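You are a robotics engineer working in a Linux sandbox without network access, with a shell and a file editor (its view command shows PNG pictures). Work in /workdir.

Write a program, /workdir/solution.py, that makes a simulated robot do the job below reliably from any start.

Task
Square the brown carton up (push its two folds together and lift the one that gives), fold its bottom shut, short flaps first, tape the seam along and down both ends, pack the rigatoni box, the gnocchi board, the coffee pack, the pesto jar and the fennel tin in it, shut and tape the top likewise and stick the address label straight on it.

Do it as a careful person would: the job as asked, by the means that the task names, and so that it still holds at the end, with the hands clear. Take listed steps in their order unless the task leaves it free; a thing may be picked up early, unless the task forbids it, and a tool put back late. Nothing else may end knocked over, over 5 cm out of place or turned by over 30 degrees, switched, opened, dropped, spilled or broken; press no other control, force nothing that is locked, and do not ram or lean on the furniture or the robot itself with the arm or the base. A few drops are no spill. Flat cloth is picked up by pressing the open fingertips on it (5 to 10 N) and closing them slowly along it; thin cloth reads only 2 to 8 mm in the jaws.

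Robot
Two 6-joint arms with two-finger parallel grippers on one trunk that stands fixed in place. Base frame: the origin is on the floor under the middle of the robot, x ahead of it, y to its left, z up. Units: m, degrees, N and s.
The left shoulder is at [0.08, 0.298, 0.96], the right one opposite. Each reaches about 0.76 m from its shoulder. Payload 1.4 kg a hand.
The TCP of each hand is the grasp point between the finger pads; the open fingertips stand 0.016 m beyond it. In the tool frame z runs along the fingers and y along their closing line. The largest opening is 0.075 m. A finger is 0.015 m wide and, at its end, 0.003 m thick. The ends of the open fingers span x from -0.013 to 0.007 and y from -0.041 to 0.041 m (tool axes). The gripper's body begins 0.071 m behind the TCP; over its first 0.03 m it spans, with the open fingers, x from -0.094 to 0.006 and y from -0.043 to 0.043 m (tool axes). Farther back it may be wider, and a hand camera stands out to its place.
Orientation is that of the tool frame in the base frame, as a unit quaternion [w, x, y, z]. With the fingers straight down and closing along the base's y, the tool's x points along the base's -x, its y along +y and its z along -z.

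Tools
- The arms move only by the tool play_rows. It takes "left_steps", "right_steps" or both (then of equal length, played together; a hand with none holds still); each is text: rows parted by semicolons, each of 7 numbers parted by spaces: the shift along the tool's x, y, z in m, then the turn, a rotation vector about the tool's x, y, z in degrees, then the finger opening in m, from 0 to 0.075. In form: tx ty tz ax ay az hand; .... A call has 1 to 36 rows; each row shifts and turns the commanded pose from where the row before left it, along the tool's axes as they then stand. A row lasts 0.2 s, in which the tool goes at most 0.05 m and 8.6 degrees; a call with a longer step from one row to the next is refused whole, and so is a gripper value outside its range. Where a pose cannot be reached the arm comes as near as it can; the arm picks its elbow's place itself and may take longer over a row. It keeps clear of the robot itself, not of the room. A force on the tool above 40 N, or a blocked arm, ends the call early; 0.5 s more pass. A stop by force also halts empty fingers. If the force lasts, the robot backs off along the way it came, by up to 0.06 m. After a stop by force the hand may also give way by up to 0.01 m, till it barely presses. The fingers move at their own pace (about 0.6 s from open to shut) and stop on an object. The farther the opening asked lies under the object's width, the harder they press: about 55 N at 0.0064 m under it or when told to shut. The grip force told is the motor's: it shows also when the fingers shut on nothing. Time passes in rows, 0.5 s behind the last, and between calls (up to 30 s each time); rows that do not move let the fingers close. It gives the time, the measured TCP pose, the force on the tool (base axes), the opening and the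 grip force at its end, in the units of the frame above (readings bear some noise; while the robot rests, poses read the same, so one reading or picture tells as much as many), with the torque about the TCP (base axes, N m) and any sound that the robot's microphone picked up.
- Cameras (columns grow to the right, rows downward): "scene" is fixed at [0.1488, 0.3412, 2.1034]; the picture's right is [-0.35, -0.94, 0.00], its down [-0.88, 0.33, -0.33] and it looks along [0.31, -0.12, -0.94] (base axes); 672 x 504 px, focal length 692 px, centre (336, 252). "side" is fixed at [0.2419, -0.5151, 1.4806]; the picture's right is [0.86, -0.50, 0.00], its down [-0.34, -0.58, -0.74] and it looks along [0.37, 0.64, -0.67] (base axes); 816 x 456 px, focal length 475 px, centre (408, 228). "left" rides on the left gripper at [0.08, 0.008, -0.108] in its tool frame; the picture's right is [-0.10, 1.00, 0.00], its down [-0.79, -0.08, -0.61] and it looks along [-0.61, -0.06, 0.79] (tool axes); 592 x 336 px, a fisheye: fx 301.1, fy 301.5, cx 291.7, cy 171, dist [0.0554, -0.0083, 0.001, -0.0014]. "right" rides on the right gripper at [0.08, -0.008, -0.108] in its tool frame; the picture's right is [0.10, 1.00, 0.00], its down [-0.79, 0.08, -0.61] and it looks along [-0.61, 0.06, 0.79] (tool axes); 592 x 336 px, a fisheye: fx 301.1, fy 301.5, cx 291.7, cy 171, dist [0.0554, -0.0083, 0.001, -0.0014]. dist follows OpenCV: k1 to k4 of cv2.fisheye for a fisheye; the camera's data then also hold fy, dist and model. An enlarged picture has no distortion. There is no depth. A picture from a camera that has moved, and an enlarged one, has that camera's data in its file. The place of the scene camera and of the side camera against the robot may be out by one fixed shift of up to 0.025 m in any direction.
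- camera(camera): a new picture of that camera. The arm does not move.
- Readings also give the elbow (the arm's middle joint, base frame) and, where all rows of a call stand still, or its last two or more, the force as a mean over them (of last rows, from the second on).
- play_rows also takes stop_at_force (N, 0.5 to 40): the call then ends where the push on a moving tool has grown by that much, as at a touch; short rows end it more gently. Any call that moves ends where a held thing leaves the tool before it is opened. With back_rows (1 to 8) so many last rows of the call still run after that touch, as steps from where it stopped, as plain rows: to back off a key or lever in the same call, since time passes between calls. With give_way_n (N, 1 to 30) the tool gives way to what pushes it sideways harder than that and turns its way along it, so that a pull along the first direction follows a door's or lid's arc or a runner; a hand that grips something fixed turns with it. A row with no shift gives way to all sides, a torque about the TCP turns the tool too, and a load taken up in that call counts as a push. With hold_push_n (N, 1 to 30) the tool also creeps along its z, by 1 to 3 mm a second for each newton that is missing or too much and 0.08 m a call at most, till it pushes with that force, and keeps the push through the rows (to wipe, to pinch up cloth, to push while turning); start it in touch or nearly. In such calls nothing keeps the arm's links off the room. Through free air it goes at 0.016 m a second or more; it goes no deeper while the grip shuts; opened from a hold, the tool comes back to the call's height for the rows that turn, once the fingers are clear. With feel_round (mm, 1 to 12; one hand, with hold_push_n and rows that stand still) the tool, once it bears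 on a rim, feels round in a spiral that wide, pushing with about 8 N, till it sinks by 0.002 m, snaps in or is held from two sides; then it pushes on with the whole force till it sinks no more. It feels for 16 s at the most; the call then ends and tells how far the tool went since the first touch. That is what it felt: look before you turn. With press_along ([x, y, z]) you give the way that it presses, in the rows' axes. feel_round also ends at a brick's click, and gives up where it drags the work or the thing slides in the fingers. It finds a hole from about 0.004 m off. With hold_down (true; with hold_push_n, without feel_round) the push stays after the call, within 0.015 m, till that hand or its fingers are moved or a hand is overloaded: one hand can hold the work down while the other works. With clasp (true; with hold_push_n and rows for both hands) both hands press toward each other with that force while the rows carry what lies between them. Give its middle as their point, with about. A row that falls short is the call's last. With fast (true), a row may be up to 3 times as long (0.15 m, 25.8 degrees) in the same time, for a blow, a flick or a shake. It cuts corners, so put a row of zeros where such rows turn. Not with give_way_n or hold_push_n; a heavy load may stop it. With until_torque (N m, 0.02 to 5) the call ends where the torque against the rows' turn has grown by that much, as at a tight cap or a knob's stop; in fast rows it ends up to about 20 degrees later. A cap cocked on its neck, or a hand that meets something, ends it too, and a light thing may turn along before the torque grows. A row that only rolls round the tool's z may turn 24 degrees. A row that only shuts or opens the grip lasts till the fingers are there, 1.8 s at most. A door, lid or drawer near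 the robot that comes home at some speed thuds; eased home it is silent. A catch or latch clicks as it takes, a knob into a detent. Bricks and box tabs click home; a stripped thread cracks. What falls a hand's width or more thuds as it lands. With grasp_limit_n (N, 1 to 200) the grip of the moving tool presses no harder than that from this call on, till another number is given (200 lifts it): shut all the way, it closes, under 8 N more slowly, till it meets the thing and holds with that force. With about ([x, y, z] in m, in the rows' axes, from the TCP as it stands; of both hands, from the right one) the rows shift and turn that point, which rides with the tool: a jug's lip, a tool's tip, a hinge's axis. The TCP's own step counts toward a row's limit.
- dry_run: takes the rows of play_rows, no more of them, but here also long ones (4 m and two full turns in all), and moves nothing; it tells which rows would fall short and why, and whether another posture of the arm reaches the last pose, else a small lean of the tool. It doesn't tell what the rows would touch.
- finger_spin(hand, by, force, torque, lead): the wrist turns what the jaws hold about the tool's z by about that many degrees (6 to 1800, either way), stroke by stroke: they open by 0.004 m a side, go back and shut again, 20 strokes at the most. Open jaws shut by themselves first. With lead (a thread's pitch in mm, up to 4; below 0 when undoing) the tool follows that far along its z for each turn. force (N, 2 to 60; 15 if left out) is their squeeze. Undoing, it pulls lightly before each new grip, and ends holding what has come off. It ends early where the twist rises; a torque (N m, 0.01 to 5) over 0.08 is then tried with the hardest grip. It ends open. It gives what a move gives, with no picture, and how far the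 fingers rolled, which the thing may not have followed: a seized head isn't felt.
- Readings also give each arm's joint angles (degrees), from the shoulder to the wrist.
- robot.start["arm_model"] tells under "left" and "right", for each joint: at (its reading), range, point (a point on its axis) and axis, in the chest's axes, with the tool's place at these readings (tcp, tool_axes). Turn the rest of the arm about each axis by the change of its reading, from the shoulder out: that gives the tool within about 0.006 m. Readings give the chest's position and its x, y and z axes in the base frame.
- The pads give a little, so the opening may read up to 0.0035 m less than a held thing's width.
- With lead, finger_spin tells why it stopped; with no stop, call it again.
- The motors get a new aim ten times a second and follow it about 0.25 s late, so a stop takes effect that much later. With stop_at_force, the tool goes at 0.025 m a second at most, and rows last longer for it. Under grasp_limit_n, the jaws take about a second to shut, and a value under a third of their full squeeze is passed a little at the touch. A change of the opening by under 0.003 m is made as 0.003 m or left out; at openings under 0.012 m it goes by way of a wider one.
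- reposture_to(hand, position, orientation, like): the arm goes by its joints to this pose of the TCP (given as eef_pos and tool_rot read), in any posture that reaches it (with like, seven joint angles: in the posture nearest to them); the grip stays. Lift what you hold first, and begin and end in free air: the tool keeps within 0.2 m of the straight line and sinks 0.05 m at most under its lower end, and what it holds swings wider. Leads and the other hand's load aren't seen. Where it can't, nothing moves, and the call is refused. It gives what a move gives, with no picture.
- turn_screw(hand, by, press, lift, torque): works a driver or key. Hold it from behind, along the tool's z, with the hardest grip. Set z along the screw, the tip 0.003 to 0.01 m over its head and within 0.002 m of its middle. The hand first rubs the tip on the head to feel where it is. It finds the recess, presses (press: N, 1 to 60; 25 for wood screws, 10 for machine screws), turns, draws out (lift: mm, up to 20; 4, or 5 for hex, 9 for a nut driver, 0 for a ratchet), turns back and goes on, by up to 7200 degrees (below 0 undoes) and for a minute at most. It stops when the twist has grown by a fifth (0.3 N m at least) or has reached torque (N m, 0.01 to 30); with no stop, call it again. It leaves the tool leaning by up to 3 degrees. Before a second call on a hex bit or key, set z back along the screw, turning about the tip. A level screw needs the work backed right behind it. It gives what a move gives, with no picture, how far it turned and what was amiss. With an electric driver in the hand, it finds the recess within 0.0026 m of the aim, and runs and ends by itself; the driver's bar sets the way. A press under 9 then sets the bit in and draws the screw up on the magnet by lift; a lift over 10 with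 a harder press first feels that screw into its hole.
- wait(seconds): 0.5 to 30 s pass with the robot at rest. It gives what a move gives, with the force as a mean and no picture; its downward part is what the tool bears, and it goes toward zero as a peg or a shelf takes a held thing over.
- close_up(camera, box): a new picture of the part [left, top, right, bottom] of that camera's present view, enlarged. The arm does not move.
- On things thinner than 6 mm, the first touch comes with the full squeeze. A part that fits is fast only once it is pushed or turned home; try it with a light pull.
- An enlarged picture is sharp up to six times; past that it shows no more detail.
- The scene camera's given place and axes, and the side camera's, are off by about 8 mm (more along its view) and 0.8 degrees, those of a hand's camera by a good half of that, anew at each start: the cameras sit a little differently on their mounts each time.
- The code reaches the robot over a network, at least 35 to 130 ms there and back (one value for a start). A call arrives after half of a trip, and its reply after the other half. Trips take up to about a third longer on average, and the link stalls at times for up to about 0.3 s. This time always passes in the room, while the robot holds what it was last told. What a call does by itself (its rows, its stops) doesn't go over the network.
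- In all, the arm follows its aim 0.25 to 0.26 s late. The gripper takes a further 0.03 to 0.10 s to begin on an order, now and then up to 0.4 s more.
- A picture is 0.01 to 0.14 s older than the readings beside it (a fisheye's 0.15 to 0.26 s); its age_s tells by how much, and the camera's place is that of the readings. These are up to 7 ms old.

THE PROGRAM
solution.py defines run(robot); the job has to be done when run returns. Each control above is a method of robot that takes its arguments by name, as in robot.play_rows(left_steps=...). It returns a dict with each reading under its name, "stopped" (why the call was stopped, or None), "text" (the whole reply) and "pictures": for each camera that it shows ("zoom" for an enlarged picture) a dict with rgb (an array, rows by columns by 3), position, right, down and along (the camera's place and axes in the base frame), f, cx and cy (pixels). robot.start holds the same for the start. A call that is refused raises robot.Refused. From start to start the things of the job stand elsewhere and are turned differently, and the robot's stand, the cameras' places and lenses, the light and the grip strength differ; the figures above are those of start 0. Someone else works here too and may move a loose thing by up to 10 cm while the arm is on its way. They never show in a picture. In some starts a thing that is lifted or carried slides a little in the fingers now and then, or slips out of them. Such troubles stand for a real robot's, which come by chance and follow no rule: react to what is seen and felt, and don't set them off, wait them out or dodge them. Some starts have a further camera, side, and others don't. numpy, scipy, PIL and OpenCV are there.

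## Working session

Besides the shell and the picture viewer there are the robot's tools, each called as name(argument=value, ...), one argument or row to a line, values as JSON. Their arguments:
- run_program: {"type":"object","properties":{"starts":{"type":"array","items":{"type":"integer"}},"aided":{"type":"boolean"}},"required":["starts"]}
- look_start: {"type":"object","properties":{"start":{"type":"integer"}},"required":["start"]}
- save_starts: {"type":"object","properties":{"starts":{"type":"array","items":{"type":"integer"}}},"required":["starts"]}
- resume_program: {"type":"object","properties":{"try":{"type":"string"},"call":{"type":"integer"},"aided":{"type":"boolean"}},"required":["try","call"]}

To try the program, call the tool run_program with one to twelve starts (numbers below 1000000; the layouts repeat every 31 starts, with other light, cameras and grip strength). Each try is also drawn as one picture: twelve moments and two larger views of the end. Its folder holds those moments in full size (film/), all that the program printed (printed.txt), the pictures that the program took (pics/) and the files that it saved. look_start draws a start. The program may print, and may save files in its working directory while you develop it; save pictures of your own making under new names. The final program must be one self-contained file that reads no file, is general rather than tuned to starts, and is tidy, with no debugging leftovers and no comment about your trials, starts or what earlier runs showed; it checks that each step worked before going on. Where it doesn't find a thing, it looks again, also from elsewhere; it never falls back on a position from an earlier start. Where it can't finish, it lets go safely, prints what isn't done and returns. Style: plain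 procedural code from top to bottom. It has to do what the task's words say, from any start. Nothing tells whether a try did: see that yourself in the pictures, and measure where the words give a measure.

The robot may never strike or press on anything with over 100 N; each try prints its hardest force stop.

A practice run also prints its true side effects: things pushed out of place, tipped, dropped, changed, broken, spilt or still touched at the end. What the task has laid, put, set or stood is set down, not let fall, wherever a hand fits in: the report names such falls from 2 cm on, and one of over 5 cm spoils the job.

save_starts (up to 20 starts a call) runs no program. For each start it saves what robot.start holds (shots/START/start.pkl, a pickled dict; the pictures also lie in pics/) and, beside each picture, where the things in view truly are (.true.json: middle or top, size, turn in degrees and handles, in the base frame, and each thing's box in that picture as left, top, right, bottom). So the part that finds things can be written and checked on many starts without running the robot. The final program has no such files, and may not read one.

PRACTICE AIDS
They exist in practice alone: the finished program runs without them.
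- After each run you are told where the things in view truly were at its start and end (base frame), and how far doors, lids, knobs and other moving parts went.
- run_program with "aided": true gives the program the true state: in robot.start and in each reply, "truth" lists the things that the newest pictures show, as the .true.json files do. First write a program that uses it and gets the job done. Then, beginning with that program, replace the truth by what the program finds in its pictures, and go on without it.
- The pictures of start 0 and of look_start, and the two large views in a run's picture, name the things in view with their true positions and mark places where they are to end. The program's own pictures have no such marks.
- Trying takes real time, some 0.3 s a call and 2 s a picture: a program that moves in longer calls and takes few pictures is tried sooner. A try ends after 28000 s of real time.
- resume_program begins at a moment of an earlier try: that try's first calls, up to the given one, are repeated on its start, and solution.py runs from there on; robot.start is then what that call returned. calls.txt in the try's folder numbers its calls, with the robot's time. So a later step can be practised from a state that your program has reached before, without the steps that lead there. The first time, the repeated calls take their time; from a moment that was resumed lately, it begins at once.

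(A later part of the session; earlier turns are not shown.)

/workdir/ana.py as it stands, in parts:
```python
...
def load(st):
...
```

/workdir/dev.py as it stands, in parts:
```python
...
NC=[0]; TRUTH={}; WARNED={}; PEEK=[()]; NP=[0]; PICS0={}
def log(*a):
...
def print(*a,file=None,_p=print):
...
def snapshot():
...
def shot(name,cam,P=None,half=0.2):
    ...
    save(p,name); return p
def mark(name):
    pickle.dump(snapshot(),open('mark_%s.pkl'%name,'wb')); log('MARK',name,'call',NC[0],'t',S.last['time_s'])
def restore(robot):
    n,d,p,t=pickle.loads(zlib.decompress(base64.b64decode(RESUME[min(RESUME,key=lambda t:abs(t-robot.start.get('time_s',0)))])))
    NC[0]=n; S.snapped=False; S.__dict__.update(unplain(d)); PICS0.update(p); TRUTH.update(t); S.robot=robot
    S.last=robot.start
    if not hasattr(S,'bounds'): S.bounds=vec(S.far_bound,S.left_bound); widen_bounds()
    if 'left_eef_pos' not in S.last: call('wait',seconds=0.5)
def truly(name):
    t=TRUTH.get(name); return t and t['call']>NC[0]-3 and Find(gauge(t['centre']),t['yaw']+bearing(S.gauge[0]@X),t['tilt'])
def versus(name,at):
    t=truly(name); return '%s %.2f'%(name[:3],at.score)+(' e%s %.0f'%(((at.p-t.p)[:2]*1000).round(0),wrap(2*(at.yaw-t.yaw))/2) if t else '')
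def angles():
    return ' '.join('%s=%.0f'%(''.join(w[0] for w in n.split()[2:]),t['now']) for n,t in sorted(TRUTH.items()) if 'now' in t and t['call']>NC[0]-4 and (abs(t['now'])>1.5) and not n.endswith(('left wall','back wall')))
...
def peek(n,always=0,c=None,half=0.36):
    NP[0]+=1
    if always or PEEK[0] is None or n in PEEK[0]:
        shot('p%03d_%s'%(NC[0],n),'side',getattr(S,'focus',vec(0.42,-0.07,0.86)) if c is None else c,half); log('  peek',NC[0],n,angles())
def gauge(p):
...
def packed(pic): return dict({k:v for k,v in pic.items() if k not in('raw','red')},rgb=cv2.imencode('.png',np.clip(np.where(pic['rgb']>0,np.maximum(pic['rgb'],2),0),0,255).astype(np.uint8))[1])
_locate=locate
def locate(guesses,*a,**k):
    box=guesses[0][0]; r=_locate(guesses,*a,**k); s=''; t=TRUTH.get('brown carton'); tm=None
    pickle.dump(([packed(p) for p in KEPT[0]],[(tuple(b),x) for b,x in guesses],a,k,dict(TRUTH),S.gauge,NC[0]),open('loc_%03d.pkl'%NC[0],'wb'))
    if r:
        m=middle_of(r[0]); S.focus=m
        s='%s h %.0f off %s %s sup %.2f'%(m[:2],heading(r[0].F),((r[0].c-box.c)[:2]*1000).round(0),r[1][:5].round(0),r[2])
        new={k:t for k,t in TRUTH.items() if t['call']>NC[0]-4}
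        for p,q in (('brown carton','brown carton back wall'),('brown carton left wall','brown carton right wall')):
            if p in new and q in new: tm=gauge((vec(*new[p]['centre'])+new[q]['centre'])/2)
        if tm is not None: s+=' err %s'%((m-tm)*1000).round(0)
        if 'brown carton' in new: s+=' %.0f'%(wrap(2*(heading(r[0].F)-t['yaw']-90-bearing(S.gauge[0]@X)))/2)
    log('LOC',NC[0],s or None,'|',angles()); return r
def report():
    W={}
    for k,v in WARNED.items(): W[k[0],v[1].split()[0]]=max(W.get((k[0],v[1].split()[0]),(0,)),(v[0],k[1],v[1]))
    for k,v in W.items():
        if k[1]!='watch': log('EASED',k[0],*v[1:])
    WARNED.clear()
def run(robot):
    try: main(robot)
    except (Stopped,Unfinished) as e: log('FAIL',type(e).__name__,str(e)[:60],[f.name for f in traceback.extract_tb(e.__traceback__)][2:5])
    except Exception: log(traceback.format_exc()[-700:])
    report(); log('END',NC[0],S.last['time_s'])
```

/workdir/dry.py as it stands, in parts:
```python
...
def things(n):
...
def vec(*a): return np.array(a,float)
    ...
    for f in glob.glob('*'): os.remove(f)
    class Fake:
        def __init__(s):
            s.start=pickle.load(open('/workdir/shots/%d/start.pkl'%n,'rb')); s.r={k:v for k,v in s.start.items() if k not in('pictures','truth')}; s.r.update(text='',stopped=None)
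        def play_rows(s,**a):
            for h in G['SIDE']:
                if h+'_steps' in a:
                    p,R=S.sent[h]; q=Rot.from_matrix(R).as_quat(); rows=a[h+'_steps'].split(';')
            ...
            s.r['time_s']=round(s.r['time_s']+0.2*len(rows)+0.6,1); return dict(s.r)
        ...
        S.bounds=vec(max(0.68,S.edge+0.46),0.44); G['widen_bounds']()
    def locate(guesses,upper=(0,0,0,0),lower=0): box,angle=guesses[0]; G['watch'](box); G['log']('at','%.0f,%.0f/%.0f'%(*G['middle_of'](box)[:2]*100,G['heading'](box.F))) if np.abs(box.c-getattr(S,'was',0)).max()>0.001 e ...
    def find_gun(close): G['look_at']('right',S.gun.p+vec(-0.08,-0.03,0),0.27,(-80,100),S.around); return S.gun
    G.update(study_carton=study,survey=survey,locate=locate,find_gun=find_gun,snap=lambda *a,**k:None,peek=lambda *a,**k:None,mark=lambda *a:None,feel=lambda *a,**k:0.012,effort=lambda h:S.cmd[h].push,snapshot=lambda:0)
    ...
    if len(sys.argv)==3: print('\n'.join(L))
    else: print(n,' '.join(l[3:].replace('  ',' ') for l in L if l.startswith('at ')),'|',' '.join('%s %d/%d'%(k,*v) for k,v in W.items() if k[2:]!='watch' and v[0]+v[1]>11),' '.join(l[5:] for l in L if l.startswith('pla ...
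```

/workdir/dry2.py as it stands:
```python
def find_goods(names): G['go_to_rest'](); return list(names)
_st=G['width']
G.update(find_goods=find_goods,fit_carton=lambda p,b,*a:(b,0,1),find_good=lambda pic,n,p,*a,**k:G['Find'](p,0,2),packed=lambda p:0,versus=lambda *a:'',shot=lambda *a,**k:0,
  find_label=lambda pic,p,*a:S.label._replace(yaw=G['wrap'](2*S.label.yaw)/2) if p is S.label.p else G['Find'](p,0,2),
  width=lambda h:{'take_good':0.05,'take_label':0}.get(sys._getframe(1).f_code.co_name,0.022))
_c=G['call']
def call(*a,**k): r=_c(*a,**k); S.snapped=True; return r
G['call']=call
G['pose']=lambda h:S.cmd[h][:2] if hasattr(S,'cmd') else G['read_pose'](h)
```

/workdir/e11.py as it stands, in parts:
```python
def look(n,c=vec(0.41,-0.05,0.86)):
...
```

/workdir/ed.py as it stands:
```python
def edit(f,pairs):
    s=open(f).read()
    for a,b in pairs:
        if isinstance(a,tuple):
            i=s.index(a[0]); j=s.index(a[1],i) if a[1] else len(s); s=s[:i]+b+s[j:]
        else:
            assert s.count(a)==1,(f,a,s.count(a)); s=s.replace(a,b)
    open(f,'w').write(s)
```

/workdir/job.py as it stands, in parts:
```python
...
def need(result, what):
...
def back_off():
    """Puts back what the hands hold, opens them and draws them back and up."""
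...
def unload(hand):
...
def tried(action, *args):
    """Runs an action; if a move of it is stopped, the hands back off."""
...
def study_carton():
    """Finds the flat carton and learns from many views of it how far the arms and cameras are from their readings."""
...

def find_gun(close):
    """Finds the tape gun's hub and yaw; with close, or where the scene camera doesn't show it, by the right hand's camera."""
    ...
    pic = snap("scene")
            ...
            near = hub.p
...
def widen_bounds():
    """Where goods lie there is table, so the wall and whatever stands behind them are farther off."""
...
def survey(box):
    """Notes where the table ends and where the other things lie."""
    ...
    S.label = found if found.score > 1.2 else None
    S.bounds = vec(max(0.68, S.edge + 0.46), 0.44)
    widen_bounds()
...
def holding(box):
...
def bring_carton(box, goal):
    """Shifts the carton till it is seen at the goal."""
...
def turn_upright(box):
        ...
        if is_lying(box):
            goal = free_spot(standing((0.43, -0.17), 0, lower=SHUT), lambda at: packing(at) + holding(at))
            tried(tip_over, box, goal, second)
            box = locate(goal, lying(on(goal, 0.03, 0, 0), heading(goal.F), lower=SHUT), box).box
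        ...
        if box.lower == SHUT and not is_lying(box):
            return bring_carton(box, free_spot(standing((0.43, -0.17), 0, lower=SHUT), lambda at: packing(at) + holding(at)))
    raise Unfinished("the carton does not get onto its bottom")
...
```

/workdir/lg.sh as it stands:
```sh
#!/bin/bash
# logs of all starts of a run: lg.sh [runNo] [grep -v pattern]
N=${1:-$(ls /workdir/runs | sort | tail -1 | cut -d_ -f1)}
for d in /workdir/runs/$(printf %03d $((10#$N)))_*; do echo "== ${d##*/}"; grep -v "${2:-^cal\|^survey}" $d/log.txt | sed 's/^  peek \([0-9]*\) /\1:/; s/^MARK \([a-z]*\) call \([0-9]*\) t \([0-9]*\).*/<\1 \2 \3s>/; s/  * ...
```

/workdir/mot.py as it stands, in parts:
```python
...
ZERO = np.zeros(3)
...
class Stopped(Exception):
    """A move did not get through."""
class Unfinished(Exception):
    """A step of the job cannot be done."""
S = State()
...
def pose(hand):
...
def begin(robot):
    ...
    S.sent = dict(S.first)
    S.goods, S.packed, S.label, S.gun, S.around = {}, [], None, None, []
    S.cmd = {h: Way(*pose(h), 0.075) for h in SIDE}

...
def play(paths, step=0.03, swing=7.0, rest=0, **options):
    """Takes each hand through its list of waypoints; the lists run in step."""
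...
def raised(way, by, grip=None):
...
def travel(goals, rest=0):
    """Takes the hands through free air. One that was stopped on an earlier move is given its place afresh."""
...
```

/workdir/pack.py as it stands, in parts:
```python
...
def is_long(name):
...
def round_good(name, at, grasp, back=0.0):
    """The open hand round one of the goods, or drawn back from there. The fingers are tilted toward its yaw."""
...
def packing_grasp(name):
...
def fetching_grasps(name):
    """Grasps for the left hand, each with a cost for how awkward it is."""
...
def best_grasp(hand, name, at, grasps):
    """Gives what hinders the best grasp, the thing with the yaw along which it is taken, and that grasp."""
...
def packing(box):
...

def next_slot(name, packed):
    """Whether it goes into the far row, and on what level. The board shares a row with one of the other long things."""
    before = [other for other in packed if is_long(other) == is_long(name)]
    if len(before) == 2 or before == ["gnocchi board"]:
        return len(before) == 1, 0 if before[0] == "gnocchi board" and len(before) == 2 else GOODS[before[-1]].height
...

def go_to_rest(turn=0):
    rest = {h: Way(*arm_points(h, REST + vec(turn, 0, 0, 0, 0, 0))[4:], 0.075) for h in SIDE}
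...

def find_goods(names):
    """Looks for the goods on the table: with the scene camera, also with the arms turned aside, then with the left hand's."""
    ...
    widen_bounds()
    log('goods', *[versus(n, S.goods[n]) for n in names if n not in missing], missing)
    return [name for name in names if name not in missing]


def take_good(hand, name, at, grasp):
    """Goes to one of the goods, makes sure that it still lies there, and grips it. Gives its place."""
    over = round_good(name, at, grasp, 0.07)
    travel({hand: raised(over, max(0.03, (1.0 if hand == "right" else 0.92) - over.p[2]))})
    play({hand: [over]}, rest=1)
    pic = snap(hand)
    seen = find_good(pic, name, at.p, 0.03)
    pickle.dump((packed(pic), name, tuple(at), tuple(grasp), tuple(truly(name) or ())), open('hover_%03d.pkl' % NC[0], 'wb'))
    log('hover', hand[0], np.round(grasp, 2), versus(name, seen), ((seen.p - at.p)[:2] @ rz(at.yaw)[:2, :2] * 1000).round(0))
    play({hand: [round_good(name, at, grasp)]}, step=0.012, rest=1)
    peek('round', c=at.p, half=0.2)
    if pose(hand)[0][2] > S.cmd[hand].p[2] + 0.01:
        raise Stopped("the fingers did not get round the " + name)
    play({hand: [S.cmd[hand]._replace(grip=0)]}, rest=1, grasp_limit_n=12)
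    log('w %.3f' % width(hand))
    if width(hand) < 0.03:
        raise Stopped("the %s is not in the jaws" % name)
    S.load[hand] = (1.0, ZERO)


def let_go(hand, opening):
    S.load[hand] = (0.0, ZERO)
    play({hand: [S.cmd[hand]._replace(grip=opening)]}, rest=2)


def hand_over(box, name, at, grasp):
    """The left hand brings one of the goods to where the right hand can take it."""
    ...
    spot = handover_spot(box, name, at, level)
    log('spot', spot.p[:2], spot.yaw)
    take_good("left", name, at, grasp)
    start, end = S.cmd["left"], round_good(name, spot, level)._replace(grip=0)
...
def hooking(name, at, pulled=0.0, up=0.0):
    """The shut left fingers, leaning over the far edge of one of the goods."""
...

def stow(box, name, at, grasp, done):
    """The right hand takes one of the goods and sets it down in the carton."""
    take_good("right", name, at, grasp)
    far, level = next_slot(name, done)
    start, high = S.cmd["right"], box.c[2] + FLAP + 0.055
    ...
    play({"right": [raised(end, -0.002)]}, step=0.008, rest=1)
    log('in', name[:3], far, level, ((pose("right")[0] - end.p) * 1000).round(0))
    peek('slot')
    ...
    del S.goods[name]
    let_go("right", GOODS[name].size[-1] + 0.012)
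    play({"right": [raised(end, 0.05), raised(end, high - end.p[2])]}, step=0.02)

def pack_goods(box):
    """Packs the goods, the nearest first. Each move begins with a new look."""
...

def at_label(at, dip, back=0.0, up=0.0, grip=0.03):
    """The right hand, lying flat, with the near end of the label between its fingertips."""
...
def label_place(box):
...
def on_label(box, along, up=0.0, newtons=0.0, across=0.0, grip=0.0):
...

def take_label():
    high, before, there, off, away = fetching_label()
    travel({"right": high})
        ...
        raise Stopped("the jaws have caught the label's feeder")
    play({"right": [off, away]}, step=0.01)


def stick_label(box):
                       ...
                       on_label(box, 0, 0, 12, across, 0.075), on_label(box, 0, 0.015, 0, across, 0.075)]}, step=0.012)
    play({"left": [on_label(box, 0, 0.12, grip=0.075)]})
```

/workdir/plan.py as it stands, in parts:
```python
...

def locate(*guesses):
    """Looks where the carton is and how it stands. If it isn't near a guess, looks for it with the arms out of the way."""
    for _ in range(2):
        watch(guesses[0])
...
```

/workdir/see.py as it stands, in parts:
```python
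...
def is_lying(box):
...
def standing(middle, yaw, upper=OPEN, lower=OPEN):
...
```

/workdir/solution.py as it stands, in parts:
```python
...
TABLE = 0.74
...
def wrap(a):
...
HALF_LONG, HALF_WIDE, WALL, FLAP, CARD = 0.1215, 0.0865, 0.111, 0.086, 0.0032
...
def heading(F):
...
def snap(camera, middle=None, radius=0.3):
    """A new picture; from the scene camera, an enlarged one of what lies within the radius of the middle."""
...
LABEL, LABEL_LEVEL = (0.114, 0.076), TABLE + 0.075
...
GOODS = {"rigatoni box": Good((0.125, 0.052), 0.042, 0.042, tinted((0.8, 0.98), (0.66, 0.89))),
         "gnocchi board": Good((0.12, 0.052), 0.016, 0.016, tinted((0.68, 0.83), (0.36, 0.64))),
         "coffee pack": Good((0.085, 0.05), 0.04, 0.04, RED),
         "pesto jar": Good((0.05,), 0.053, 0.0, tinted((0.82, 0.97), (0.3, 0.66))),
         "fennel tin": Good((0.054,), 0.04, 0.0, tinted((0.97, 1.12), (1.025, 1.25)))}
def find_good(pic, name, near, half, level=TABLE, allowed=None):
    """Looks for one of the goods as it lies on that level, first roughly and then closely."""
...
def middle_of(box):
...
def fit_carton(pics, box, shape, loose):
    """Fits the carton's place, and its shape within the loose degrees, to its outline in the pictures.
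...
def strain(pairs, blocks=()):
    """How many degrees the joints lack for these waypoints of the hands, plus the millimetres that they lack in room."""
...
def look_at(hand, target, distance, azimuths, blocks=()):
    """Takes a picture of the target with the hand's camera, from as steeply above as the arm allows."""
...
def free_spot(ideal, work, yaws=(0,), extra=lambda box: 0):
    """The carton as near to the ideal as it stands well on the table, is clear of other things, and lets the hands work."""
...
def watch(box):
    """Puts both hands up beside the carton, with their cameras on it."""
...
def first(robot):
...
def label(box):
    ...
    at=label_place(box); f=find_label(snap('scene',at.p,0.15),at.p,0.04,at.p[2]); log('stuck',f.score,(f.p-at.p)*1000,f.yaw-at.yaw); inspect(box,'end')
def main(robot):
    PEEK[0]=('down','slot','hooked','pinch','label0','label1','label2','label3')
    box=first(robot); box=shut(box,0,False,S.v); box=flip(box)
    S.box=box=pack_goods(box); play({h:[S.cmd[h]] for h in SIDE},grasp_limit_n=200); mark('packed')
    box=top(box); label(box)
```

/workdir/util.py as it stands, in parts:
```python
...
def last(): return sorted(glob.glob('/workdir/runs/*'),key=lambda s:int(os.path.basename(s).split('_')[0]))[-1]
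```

```bash
cd /workdir && python3 - <<'E'
from ed import edit
edit('mot.py',[('S.around = {}, [], None, None, []\n','S.around, S.doubted = {}, [], None, None, [], ZERO\n')])
edit('pack.py',[
(('def next_slot(name, packed):','    if len(before) == 2'),'''def next_slot(name):
    """Whether it goes into the far row, and on what level. The board shares a row with one of the other long things."""
    before = [other for other in S.packed if is_long(other) == is_long(name)]
'''),
(('def go_to_rest(','def find_goods'),''),
("    log('goods', *[versus(n, S.goods[n]) for n in names if n not in missing], missing)\n",
 "    log('goods', *[v for v in [versus(n, S.goods[n], 1) for n in names if n not in missing] if v], *missing)\n"),
(('def take_good(','def hand_over'),'''def take_good(hand, name, at, grasp):
    """Goes to one of the goods, makes sure that it still lies there, and grips it."""
    over = round_good(name, at, grasp, 0.07)
    travel({hand: raised(over, max(0.03, (1.0 if hand == "right" else 0.92) - over.p[2]))})
    play({hand: [over]}, rest=1)
    seen = find_good(snap(hand), name, at.p, 0.03)
    log(hand[0], name[:3], '%.1f/%.0f' % (seen.score, 1000 * np.linalg.norm(seen.p - at.p)))
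    if (seen.score < 0.8 or np.linalg.norm(seen.p - at.p) > 0.014) and np.linalg.norm(at.p - S.doubted) > 0.005:
        S.doubted = at.p
        raise Stopped("the %s is not where it was seen" % name)
    play({hand: [round_good(name, at, grasp)]}, step=0.012, rest=1)
    if pose(hand)[0][2] > S.cmd[hand].p[2] + 0.01:
        raise Stopped("the fingers did not get round the " + name)
    play({hand: [S.cmd[hand]._replace(grip=0)]}, rest=1, grasp_limit_n=18)
    if width(hand) < 0.03:
        raise Stopped("the %s is not in the jaws" % name)
    S.load[hand], S.sources[hand] = (1.0, ZERO), S.cmd[hand]


def let_go(hand, opening):
    unload(hand)
    play({hand: [S.cmd[hand]._replace(grip=opening)]}, rest=2, grasp_limit_n=200)


'''),
("    log('spot', spot.p[:2], spot.yaw)\n",""),
('def stow(box, name, at, grasp, done):','def stow(box, name, at, grasp):'),
('next_slot(name, done)','next_slot(name)'),
(("    log('in', name[:3]","    let_go(\"right\", GOODS"),'''    log('in', ((pose("right")[0] - end.p) * 1000).round(0))
    if pose("right")[0][2] > end.p[2] + 0.02:
        raise Stopped("the %s did not get down into the carton" % name)
    S.packed.append(name)
    del S.goods[name]
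'''),
(('def pack_goods(box):','def at_label('),'''def lies_inside(box, name):
    pic = snap("scene", box.c, 0.2)
    return max(find_good(pic, name, box.c, (0.07, 0.1), TABLE + level).score for level in (CARD, 0.04)) > 1.1


def pack_goods(box):
    """Packs the goods, the nearest first. Each move begins with a new look."""
    errands = dict.fromkeys(GOODS, 0)
    while len(S.packed) < len(GOODS):
        names = [name for name in GOODS if name not in S.packed]
        seen = find_goods(names)
        go_to_rest()
        for name in names:
            if errands[name] and name not in seen and lies_inside(box, name):
                S.packed.append(name)
                del S.goods[name]
        if len(S.packed) == len(GOODS):
            break
        seen = need([name for name in seen if errands[name] < 8], "not packed: " + ", ".join(names))
        again = fit_carton([snap("scene", middle_of(box), 0.25)], box)
        if again.support < 0.4 or np.linalg.norm(again.box.c - box.c) > 0.007 or abs(heading(again.box.F) - heading(box.F)) > 2.5:
            box = locate(box).box
            box = bring_carton(box, packing_spot())
            go_to_rest()
        board_waits = not any(map(is_long, S.packed)) and not errands["gnocchi board"]
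        seen.sort(key=lambda name: np.linalg.norm(S.goods[name].p - vec(0.06, 0.3, 0)) + 0.3 * (name == "gnocchi board" and board_waits))
        plans = {name: best_grasp("right", name, S.goods[name], [(0, packing_grasp(name))]) for name in seen}
        name = next((name for name in seen if plans[name][0] < 3 and not (name == "gnocchi board" and board_waits)), None)
        if name:
            tried(stow, box, name, *plans[name][1:])
        else:
            plans = {name: best_grasp("left", name, S.goods[name], fetching_grasps(name)) for name in seen}
            name = min(seen, key=lambda name: max(3, plans[name][0]))
            log('plan', name[:3], '%.0f' % plans[name][0]) if plans[name][0] > 1 else None
            if plans[name][0] > 6 and errands[name] < 3 and strain([{"left": hooking(name, S.goods[name])}]) < 25:
                tried(draw_nearer, name)
            else:
                tried(hand_over, box, name, *plans[name][1:])
        errands[name] += 1
    return locate(box).box


'''),
('''def next_slot(''','''def packing_spot():
    return free_spot(standing((0.43, -0.17), 0, lower=SHUT), lambda at: packing(at) + holding(at))


def next_slot('''),
(('def take_label():','    high, before'),'''def look_for_label():
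    """Finds the label on its feeder: roughly with the scene camera, then with the right hand's."""
    go_to_rest()
    found = find_label(snap("scene"), (0.65, -0.3), (0.22, 0.22), LABEL_LEVEL)
    near = found.p if found.score > 1.2 else S.label.p if S.label else vec(S.edge + 0.45, -0.27, LABEL_LEVEL)
    for shift in (0, 0.1, -0.1):
        found = find_label(look_at("right", near + shift * Y, 0.27, (-30, 0, 30), S.around), near + shift * Y, 0.12, LABEL_LEVEL)
        log('label', versus('address label', found))
        if found.score > 1.3:
            return found
    raise Unfinished("the label was not found")


def take_label():
'''),
('''    play({"right": [off, away]}, step=0.01)
''','''    play({"right": [off, away]}, step=0.01, rest=1)
    left = find_label(snap("scene", S.label.p, 0.15), S.label.p, 0.01, LABEL_LEVEL)
    log('left %.2f' % left.score)
    peek('taken', c=S.label.p, half=0.25)
    if left.score > 1.5:
        raise Stopped("the label is still on its feeder")
'''),
('''    play({"left": [on_label(box, 0, 0.12, grip=0.075)]})
''','''    play({"left": [on_label(box, 0, 0.12, grip=0.075)]})


def put_label_on(box):
    for _ in range(3):
        S.label = look_for_label()
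        box = bring_carton(locate(box).box, free_spot(standing((0.48, -0.02), -48, SHUT, SHUT), labelling, (0, -6, 6), in_the_way))
        mark('label')
        if tried(take_label):
            tried(stick_label, box)
            break
    go_to_rest()
    at = label_place(box)
    found = find_label(snap("scene", at.p, 0.15), at.p, 0.05, at.p[2])
    log('stuck %.2f' % found.score, ((found.p - at.p) @ box.F * 1000).round(0), '%.1f' % wrap(found.yaw - at.yaw))
    inspect(box, 'end')
    need(found.score > 1.2 and abs(wrap(2 * (found.yaw - at.yaw))) < 20, "the label is not seen straight on the carton")


def run(robot):
    begin(robot)
    steps = [("squaring the carton up", square_up), ("standing it bottom up", stand_on_flaps), ("folding the bottom", fold_flaps),
             ("taping the bottom", tape_seam), ("turning it over", turn_upright), ("packing", pack_goods),
             ("folding the top", fold_flaps), ("taping the top", tape_seam), ("sticking the label on", put_label_on)]
    try:
        box = study_carton()
        survey(box)
        while steps:
            S.box = box
            mark('s%d' % (9 - len(steps)))
            box = steps[0][1](box)
            del steps[0]
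    except (Unfinished, Stopped, robot.Refused) as why:
        print("Not done (%s): %s." % (why, ", ".join(name for name, _ in steps)))
        log(*[f.name for f in traceback.extract_tb(why.__traceback__)][1:5])
        with suppress(robot.Refused):
            back_off()
    with suppress(Stopped, robot.Refused):
        go_to_rest()
'''),
])
edit('job.py',[
('''            goal = free_spot(standing((0.43, -0.17), 0, lower=SHUT), lambda at: packing(at) + holding(at))
''','''            goal = packing_spot()
'''),
('bring_carton(box, free_spot(standing((0.43, -0.17), 0, lower=SHUT), lambda at: packing(at) + holding(at)))','bring_carton(box, packing_spot())'),
('''    S.bounds = vec(max''','''    S.around = flat
    S.bounds = vec(max'''),
('''    S.around = flat
''',''),
])
edit('dev.py',[
(('def versus(','def angles'),'''def versus(name,at,odd=0):
    t=truly(name)
    if odd and at.score>1.42 and (not t or np.linalg.norm((at.p-t.p)[:2])<0.008): return ''
    return '%s %.2f'%(name[:3],at.score)+(' e%s %.0f'%(((at.p-t.p)[:2]*1000).round(0),wrap(2*(at.yaw-t.yaw))/2) if t else '')
def inspect(box,tag):
    if tag=='end': watch(box)
    shot(tag+'_l','left'); shot(tag+'_r','right'); shot(tag+'_s','scene',box.c,0.18)
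'''),
(('_locate=locate','def report'),'''_locate=locate
def locate(*guesses):
    box=guesses[0]; s=''; tm=None; r=None
    try: r=_locate(*guesses)
    finally: pickle.dump(([packed(p) for p in KEPT[0]],[tuple(b) for b in guesses],dict(TRUTH),S.gauge,NC[0]),open('loc_%03d.pkl'%NC[0],'wb'))
    m=middle_of(r.box); S.focus=m; k=[all(np.all(a==b) for a,b in zip(g[2:],r.box[2:])) and is_lying(g)==is_lying(r.box) for g in guesses].index(True)
    s='%.0f,%.0f/%.0f'%(*m[:2]*100,heading(r.box.F))+(' g%d'%k if k else '')+' s%.2f'%r.support
    if np.linalg.norm((r.box.c-box.c)[:2])>0.012: s+=' off %s'%((r.box.c-box.c)[:2]*1000).round(0)
    if abs(r.shape[0]-90)>6: s+=' a%.0f'%r.shape[0]
    if 0<r.box.upper[1]<90: s+=' %s'%r.shape[1:3].round(0)
    new={k:t for k,t in TRUTH.items() if t['call']>NC[0]-4}
    for p,q in (('brown carton','brown carton back wall'),('brown carton left wall','brown carton right wall')):
        if p in new and q in new: tm=gauge((vec(*new[p]['centre'])+new[q]['centre'])/2)
    if tm is not None and np.linalg.norm((m-tm)[:2])>0.004: s+=' ERR %s'%((m-tm)*1000).round(0)
    a=[w for w in angles().split() if not any(lo<=float(w.split('=')[1])<=hi for lo,hi in ((-4,4),(50,55),(85,93)))]
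    log('L%d'%NC[0],s,*a); return r
'''),
("def mark(name):\n    pickle.dump(snapshot(),open('mark_%s.pkl'%name,'wb')); log('MARK',name,'call',NC[0],'t',S.last['time_s'])",
 "def mark(name):\n    pickle.dump(snapshot(),open('mark_%s.pkl'%name,'wb')); log('<%s %d %.0fs>'%(name,NC[0],S.last['time_s']))"),
("    if not hasattr(S,'bounds'): S.bounds=vec(S.far_bound,S.left_bound); widen_bounds()\n",""),
("        if k[1]!='watch': log('EASED',k[0],*v[1:])","        if k[1]!='watch' and v[0]>EASY.get(k[1],14): log('EASED',k[0],*v[1:])"),
("def report():","EASY=dict(unclasp=26,clasp=26,take_good=27,stow=27)\ndef report():"),
("def run(robot):\n    try: main(robot)","whole=run\ndef run(robot):\n    try: main(robot)"),
("log('  peek',NC[0],n,angles())","log('%d:%s'%(NC[0],n),*([angles()] if always else []))"),
])
open('f4.py','w').write('''def main(robot):
    PEEK[0]=('hang','hooked','pinch','taken','label0','label1','label2','label3')
    whole(robot)
''')
open('lg.sh','w').write('''#!/bin/bash
N=${1:-$(ls /workdir/runs | sort | tail -1 | cut -d_ -f1)}
for d in /workdir/runs/$(printf %03d $((10#$N)))_*; do echo -n "== ${d##*start}: "; grep -av "${2:-^cal\\|^[0-9]*:[a-z][a-z0-9]*$\\|^goods$}" $d/log.txt | sed 's/  */ /g; s/\\. / /g; s/\\.\\]/]/g; s/\\[ /[/g' | cut -c1-150 | paste -sd'|' | sed 's/|/; /g'; done; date
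''')
s=open('dry.py').read()
i=s.index('    def locate(guesses'); j=s.index('    def find_gun')
s=s[:i]+'''    def locate(*guesses):
        box=guesses[0]; G['watch'](box); G['log']('at','%.0f,%.0f/%.0f'%(*G['middle_of'](box)[:2]*100,G['heading'](box.F))) if np.abs(box.c-getattr(S,'was',0)).max()>0.001 else 0; S.was=box.c; S.around=[G['carton_block'](box)]; return G['Fit'](1,box,G['shape_of'](box))
'''+s[j:]
s=s.replace("S.gun.p+vec(-0.08,-0.03,0),0.27","S.gun.p+vec(-0.07,-0.012,0),0.29").replace("class Fake:\n","class Fake:\n        Refused=KeyError\n")
s=s.replace("if not l.startswith(('plan',","if not l.startswith(('l ','r ','handle','sunk','left','plan',")
open('dry.py','w').write(s)
open('dry2.py','w').write('''def find_goods(names): G['go_to_rest'](); return list(names)
def find_label(pic,p,half,level):
    if level>0.83: return G['Find'](p,42,2)
    return G['Find'](vec(*lab['centre']),G['wrap'](2*lab['yaw']+180)/2,2 if half!=0.01 else 0)
G.update(find_goods=find_goods,fit_carton=lambda p,b:G['Fit'](1,b,0),find_good=lambda pic,n,p,*a,**k:G['Find'](p,0,2),packed=lambda p:0,versus=lambda *a:'',shot=lambda *a,**k:0,
  find_label=find_label,find_handle=lambda pic,p:G['Find'](p,0,2),
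  width=lambda h:{'take_good':0.05,'take_label':0}.get(sys._getframe(1).f_code.co_name,0.022))
_c=G['call']
def call(*a,**k): r=_c(*a,**k); S.snapped=True; return r
G['call']=call
G['pose']=lambda h:S.cmd[h][:2] if hasattr(S,'cmd') else G['read_pose'](h)
''')
E
export OMP_NUM_THREADS=1 OPENBLAS_NUM_THREADS=1; python3 dry.py f4.py 9 | paste -sd';' | cut -c1-1800; python3 -m pyflakes solution.py 2>/dev/null | head
```

```text
Traceback (most recent call last):;  File "<string>", line 1966, in run;  File "<string>", line 1973, in main;  File "<string>", line 1834, in run;  File "/workdir/dry.py", line 30, in study;    G['play']({h:G['joint_path'](h,G['REST']) for h in G['SIDE']}); S.gauge=(np.eye(3),0,0);    ~~~~~~~~~^^^^^^^^^^^^^^^^^^^^^^^^^^^^^^^^^^^^^^^^^^^^^^^^^^^^^;  File "<string>", line 1887, in play;  File "<string>", line 244, in play;  File "<string>", line 9, in call;  File "<string>", line 1866, in call;NameError: name 'force' is not defined;;END 1 2.4;
```

```bash
cd /workdir && ls && wc -l kin.py mot.py see.py plan.py job.py pack.py dev.py x.py f4.py dry.py dry2.py && cat dev.py && cat f4.py
```

```text
a1.py
a2.py
a3.py
ana.py
bak1
build.py
cal.pkl
cal.py
cal2.pkl
cal2.py
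cal3.py
cal4.py
col.py
dev.py
dry.py
dry2.py
e1.py
e10.py
e11.py
e12.py
e13.py
e14.py
e15.py
e16.py
e17.py
e18.py
e19.py
e2.py
e20.py
e21.py
e22.py
e23.py
e24.py
e25.py
e3.py
e4.py
e5.py
e6.py
e7.py
e8.py
e8b.py
e8c.py
e9.py
ed.py
f1.py
f2.py
f3.py
f4.py
gen.py
job.py
job_old.py
job_v2.py
job_v3.py
kin.py
lay.py
lg.sh
log.txt
mont.py
mot.py
pack.py
parts.txt
pics
plan.py
rs.sh
runs
see.py
sh.sh
shots
slot.py
solution.py
start0
t.py
tab.py
tcal.pkl
tcal.py
tr.sh
util.py
v
vloc.py
x.py
   100 kin.py
   210 mot.py
   395 see.py
   156 plan.py
   634 job.py
   352 pack.py
   122 dev.py
     0 x.py
     3 f4.py
    49 dry.py
    11 dry2.py
  2032 total

import time, pickle, base64, zlib, traceback
from PIL import Image
np.set_printoptions(precision=3, suppress=True, linewidth=200)
NC=[0]; TRUTH={}; WARNED={}; PEEK=[()]; NP=[0]; PICS0={}
def log(*a):
    with open('log.txt','a') as f: print(*a,file=f)
def print(*a,file=None,_p=print):
    if file is None: log('PRINT',NC[0],*a); _p(*a)
    else: _p(*a,file=file)
_call=call
def call(tool,**args):
    t=time.time()
    r=_call(tool,**args); NC[0]+=1
    with open('trace.txt','a') as f:
        s='%d %s t=%s real=%.1f '%(NC[0],tool,S.last['time_s'],time.time()-t)+str({k:v for k,v in args.items() if not k.endswith('_steps')})
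        for h in SIDE:
            if h+'_steps' in args:
                p,R=pose(h); s+='\n    %s cmd %s err %s rot %s ff %s F %s w %.4f q %s'%(h[0],contact(h,S.cmd[h]).round(3),((contact(h)-contact(h,S.cmd[h]))*1000).round(0),turn_of(R@S.cmd[h][1].T).round(0),S.cmd[h].push.round(0),force(h).round(0),width(h),S.last[h+'_joint angles'])
        extra=[l for l in r['text'].split('\n') if l and not l.startswith(('left_','right_','chest','time_s','right joints allow','left joints allow','stops so far','head pan'))]
        if tool not in('camera','close_up') and (extra or r['stopped']):
            s+='\n    !! %s %s'%(r['stopped'],extra)
            if r['stopped'] or any(not e.startswith('heard: rip') for e in extra): log('!!',NC[0],(r['stopped'] or ' | '.join(extra))[:110])
        print(s,file=f)
    if 'truth' in r: TRUTH.update({t['name']:dict(t,call=NC[0]) for t in r['truth']})
    return r
def plain(v):
    if isinstance(v,tuple) and hasattr(v,'_fields'): return ('NT',type(v).__name__,tuple(v))
    if isinstance(v,dict): return {k:(np.zeros(x.shape[:2]+(0,),np.uint8) if k in('rgb','red') else plain(x)) for k,x in v.items()}
    return v
def unplain(v):
    if isinstance(v,tuple) and len(v)==3 and isinstance(v[0],str) and v[0]=='NT': return globals()[v[1]](*v[2])
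    if isinstance(v,dict): return {k:unplain(x) for k,x in v.items()}
    return v
def snapshot():
    if not PICS0: PICS0.update(plain(S.robot.start['pictures']))
    return NC[0],{k:plain(v) for k,v in S.__dict__.items() if k not in('robot','last')},PICS0,TRUTH
_play=play
def play(*a,**k):
    try: _play(*a,**k)
    except Stopped:
        peek('STOP',1); raise
    with open('states.pkl','ab') as f: pickle.dump(snapshot(),f)
def save(pic,name):
    Image.fromarray(np.ascontiguousarray(pic['rgb'])).save(name+'.png')
    pickle.dump({k:v for k,v in pic.items() if k!='rgb'},open(name+'.pkl','wb'))
def shot(name,cam,P=None,half=0.2):
    snapshot(); cam=cam if cam in PICS0 else 'scene'; full=PICS0[cam]
    if P is None or cam in SIDE: p=call('camera',camera=cam)['pictures'][cam]
    else:
        H,W=full['rgb'].shape[:2]; u,v=np.clip(project(full,P),20,(W-20,H-20)); r=half*full['f']/np.linalg.norm(P-full['position'])
        p=call('close_up',camera=cam,box=[int(max(0,u-r)),int(max(0,v-r*H/W)),int(min(W,u+r)),int(min(H,v+r*H/W))])['pictures']['zoom']
    save(p,name); return p
def mark(name):
    pickle.dump(snapshot(),open('mark_%s.pkl'%name,'wb')); log('<%s %d %.0fs>'%(name,NC[0],S.last['time_s']))
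def restore(robot):
    n,d,p,t=pickle.loads(zlib.decompress(base64.b64decode(RESUME[min(RESUME,key=lambda t:abs(t-robot.start.get('time_s',0)))])))
    NC[0]=n; S.snapped=False; S.__dict__.update(unplain(d)); PICS0.update(p); TRUTH.update(t); S.robot=robot
    S.last=robot.start
    if 'left_eef_pos' not in S.last: call('wait',seconds=0.5)
def truly(name):
    t=TRUTH.get(name); return t and t['call']>NC[0]-3 and Find(gauge(t['centre']),t['yaw']+bearing(S.gauge[0]@X),t['tilt'])
def versus(name,at,odd=0):
    t=truly(name)
    if odd and at.score>1.42 and (not t or np.linalg.norm((at.p-t.p)[:2])<0.008): return ''
    return '%s %.2f'%(name[:3],at.score)+(' e%s %.0f'%(((at.p-t.p)[:2]*1000).round(0),wrap(2*(at.yaw-t.yaw))/2) if t else '')
def inspect(box,tag):
    if tag=='end': watch(box)
    shot(tag+'_l','left'); shot(tag+'_r','right'); shot(tag+'_s','scene',box.c,0.18)
def angles():
    return ' '.join('%s=%.0f'%(''.join(w[0] for w in n.split()[2:]),t['now']) for n,t in sorted(TRUTH.items()) if 'now' in t and t['call']>NC[0]-4 and (abs(t['now'])>1.5) and not n.endswith(('left wall','back wall')))
_eased=eased
def eased(hand,p,R,spare=3.0):
    p1,R1=_eased(hand,p,R,spare); d=np.linalg.norm(turn_of(R1@R.T)); e=np.linalg.norm(p1+R1@S.point[hand]-p-R@S.point[hand])*1000
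    if d+e>8 and d+e>WARNED.get((hand,NC[0]),(0,))[0]: WARNED[hand,NC[0]]=(d+e,'%s %s %s %.0fdeg %.0fmm'%([f.name for f in traceback.extract_stack() if f.name not in('play','command','eased','travel','swing_path','guide','<genexpr>','<dictcomp>')][-1],p.round(2),solve_arm(hand,p,R)[0].round(0),d,e))
    return p1,R1
def peek(n,always=0,c=None,half=0.36):
    NP[0]+=1
    if always or PEEK[0] is None or n in PEEK[0]:
        shot('p%03d_%s'%(NC[0],n),'side',getattr(S,'focus',vec(0.42,-0.07,0.86)) if c is None else c,half); log('%d:%s'%(NC[0],n),*([angles()] if always else []))
def gauge(p):
    G,a,b=S.gauge; return b+G@(vec(*p)-a)
_study_carton=study_carton
def study_carton():
    snapshot(); TRUTH.update({t['name']:dict(t,call=0) for t in S.robot.start.get('truth',[])})
    box=_study_carton(); S.gauge=(np.eye(3),ZERO,ZERO)
    if 'brown carton' in TRUTH:
        c=TRUTH['brown carton']; F=rz(c['yaw']+90); S.gauge=(rz(heading(box.F))@F.T,vec(*c['centre'][:2],0)-0.085*F@Y,middle_of(box)*vec(1,1,0))
    log('cal',(S.gauge[2]-S.gauge[1])*1000,'%.1f'%bearing(S.gauge[0]@X),[S.errors[h][:6].round(1) for h in SIDE]); return box
_carton_pictures=carton_pictures; KEPT=[None]
def carton_pictures(box):
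    KEPT[0]=_carton_pictures(box); return KEPT[0]
def packed(pic): return dict({k:v for k,v in pic.items() if k not in('raw','red')},rgb=cv2.imencode('.png',np.clip(np.where(pic['rgb']>0,np.maximum(pic['rgb'],2),0),0,255).astype(np.uint8))[1])
_locate=locate
def locate(*guesses):
    box=guesses[0]; s=''; tm=None; r=None
    try: r=_locate(*guesses)
    finally: pickle.dump(([packed(p) for p in KEPT[0]],[tuple(b) for b in guesses],dict(TRUTH),S.gauge,NC[0]),open('loc_%03d.pkl'%NC[0],'wb'))
    m=middle_of(r.box); S.focus=m; k=[all(np.all(a==b) for a,b in zip(g[2:],r.box[2:])) and is_lying(g)==is_lying(r.box) for g in guesses].index(True)
    s='%.0f,%.0f/%.0f'%(*m[:2]*100,heading(r.box.F))+(' g%d'%k if k else '')+' s%.2f'%r.support
    if np.linalg.norm((r.box.c-box.c)[:2])>0.012: s+=' off %s'%((r.box.c-box.c)[:2]*1000).round(0)
    if abs(r.shape[0]-90)>6: s+=' a%.0f'%r.shape[0]
    if 0<r.box.upper[1]<90: s+=' %s'%r.shape[1:3].round(0)
    new={k:t for k,t in TRUTH.items() if t['call']>NC[0]-4}
    for p,q in (('brown carton','brown carton back wall'),('brown carton left wall','brown carton right wall')):
        if p in new and q in new: tm=gauge((vec(*new[p]['centre'])+new[q]['centre'])/2)
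    if tm is not None and np.linalg.norm((m-tm)[:2])>0.004: s+=' ERR %s'%((m-tm)*1000).round(0)
    a=[w for w in angles().split() if not any(lo<=float(w.split('=')[1])<=hi for lo,hi in ((-4,4),(50,55),(85,93)))]
    log('L%d'%NC[0],s,*a); return r
EASY=dict(unclasp=26,clasp=26,take_good=27,stow=27)
def report():
    W={}
    for k,v in WARNED.items(): W[k[0],v[1].split()[0]]=max(W.get((k[0],v[1].split()[0]),(0,)),(v[0],k[1],v[1]))
    for k,v in W.items():
        if k[1]!='watch' and v[0]>EASY.get(k[1],14): log('EASED',k[0],*v[1:])
    WARNED.clear()
whole=run
def run(robot):
    try: main(robot)
    except (Stopped,Unfinished) as e: log('FAIL',type(e).__name__,str(e)[:60],[f.name for f in traceback.extract_tb(e.__traceback__)][2:5])
    except Exception: log(traceback.format_exc()[-700:])
    report(); log('END',NC[0],S.last['time_s'])
def main(robot):
    PEEK[0]=('hang','hooked','pinch','taken','label0','label1','label2','label3')
    whole(robot)
```

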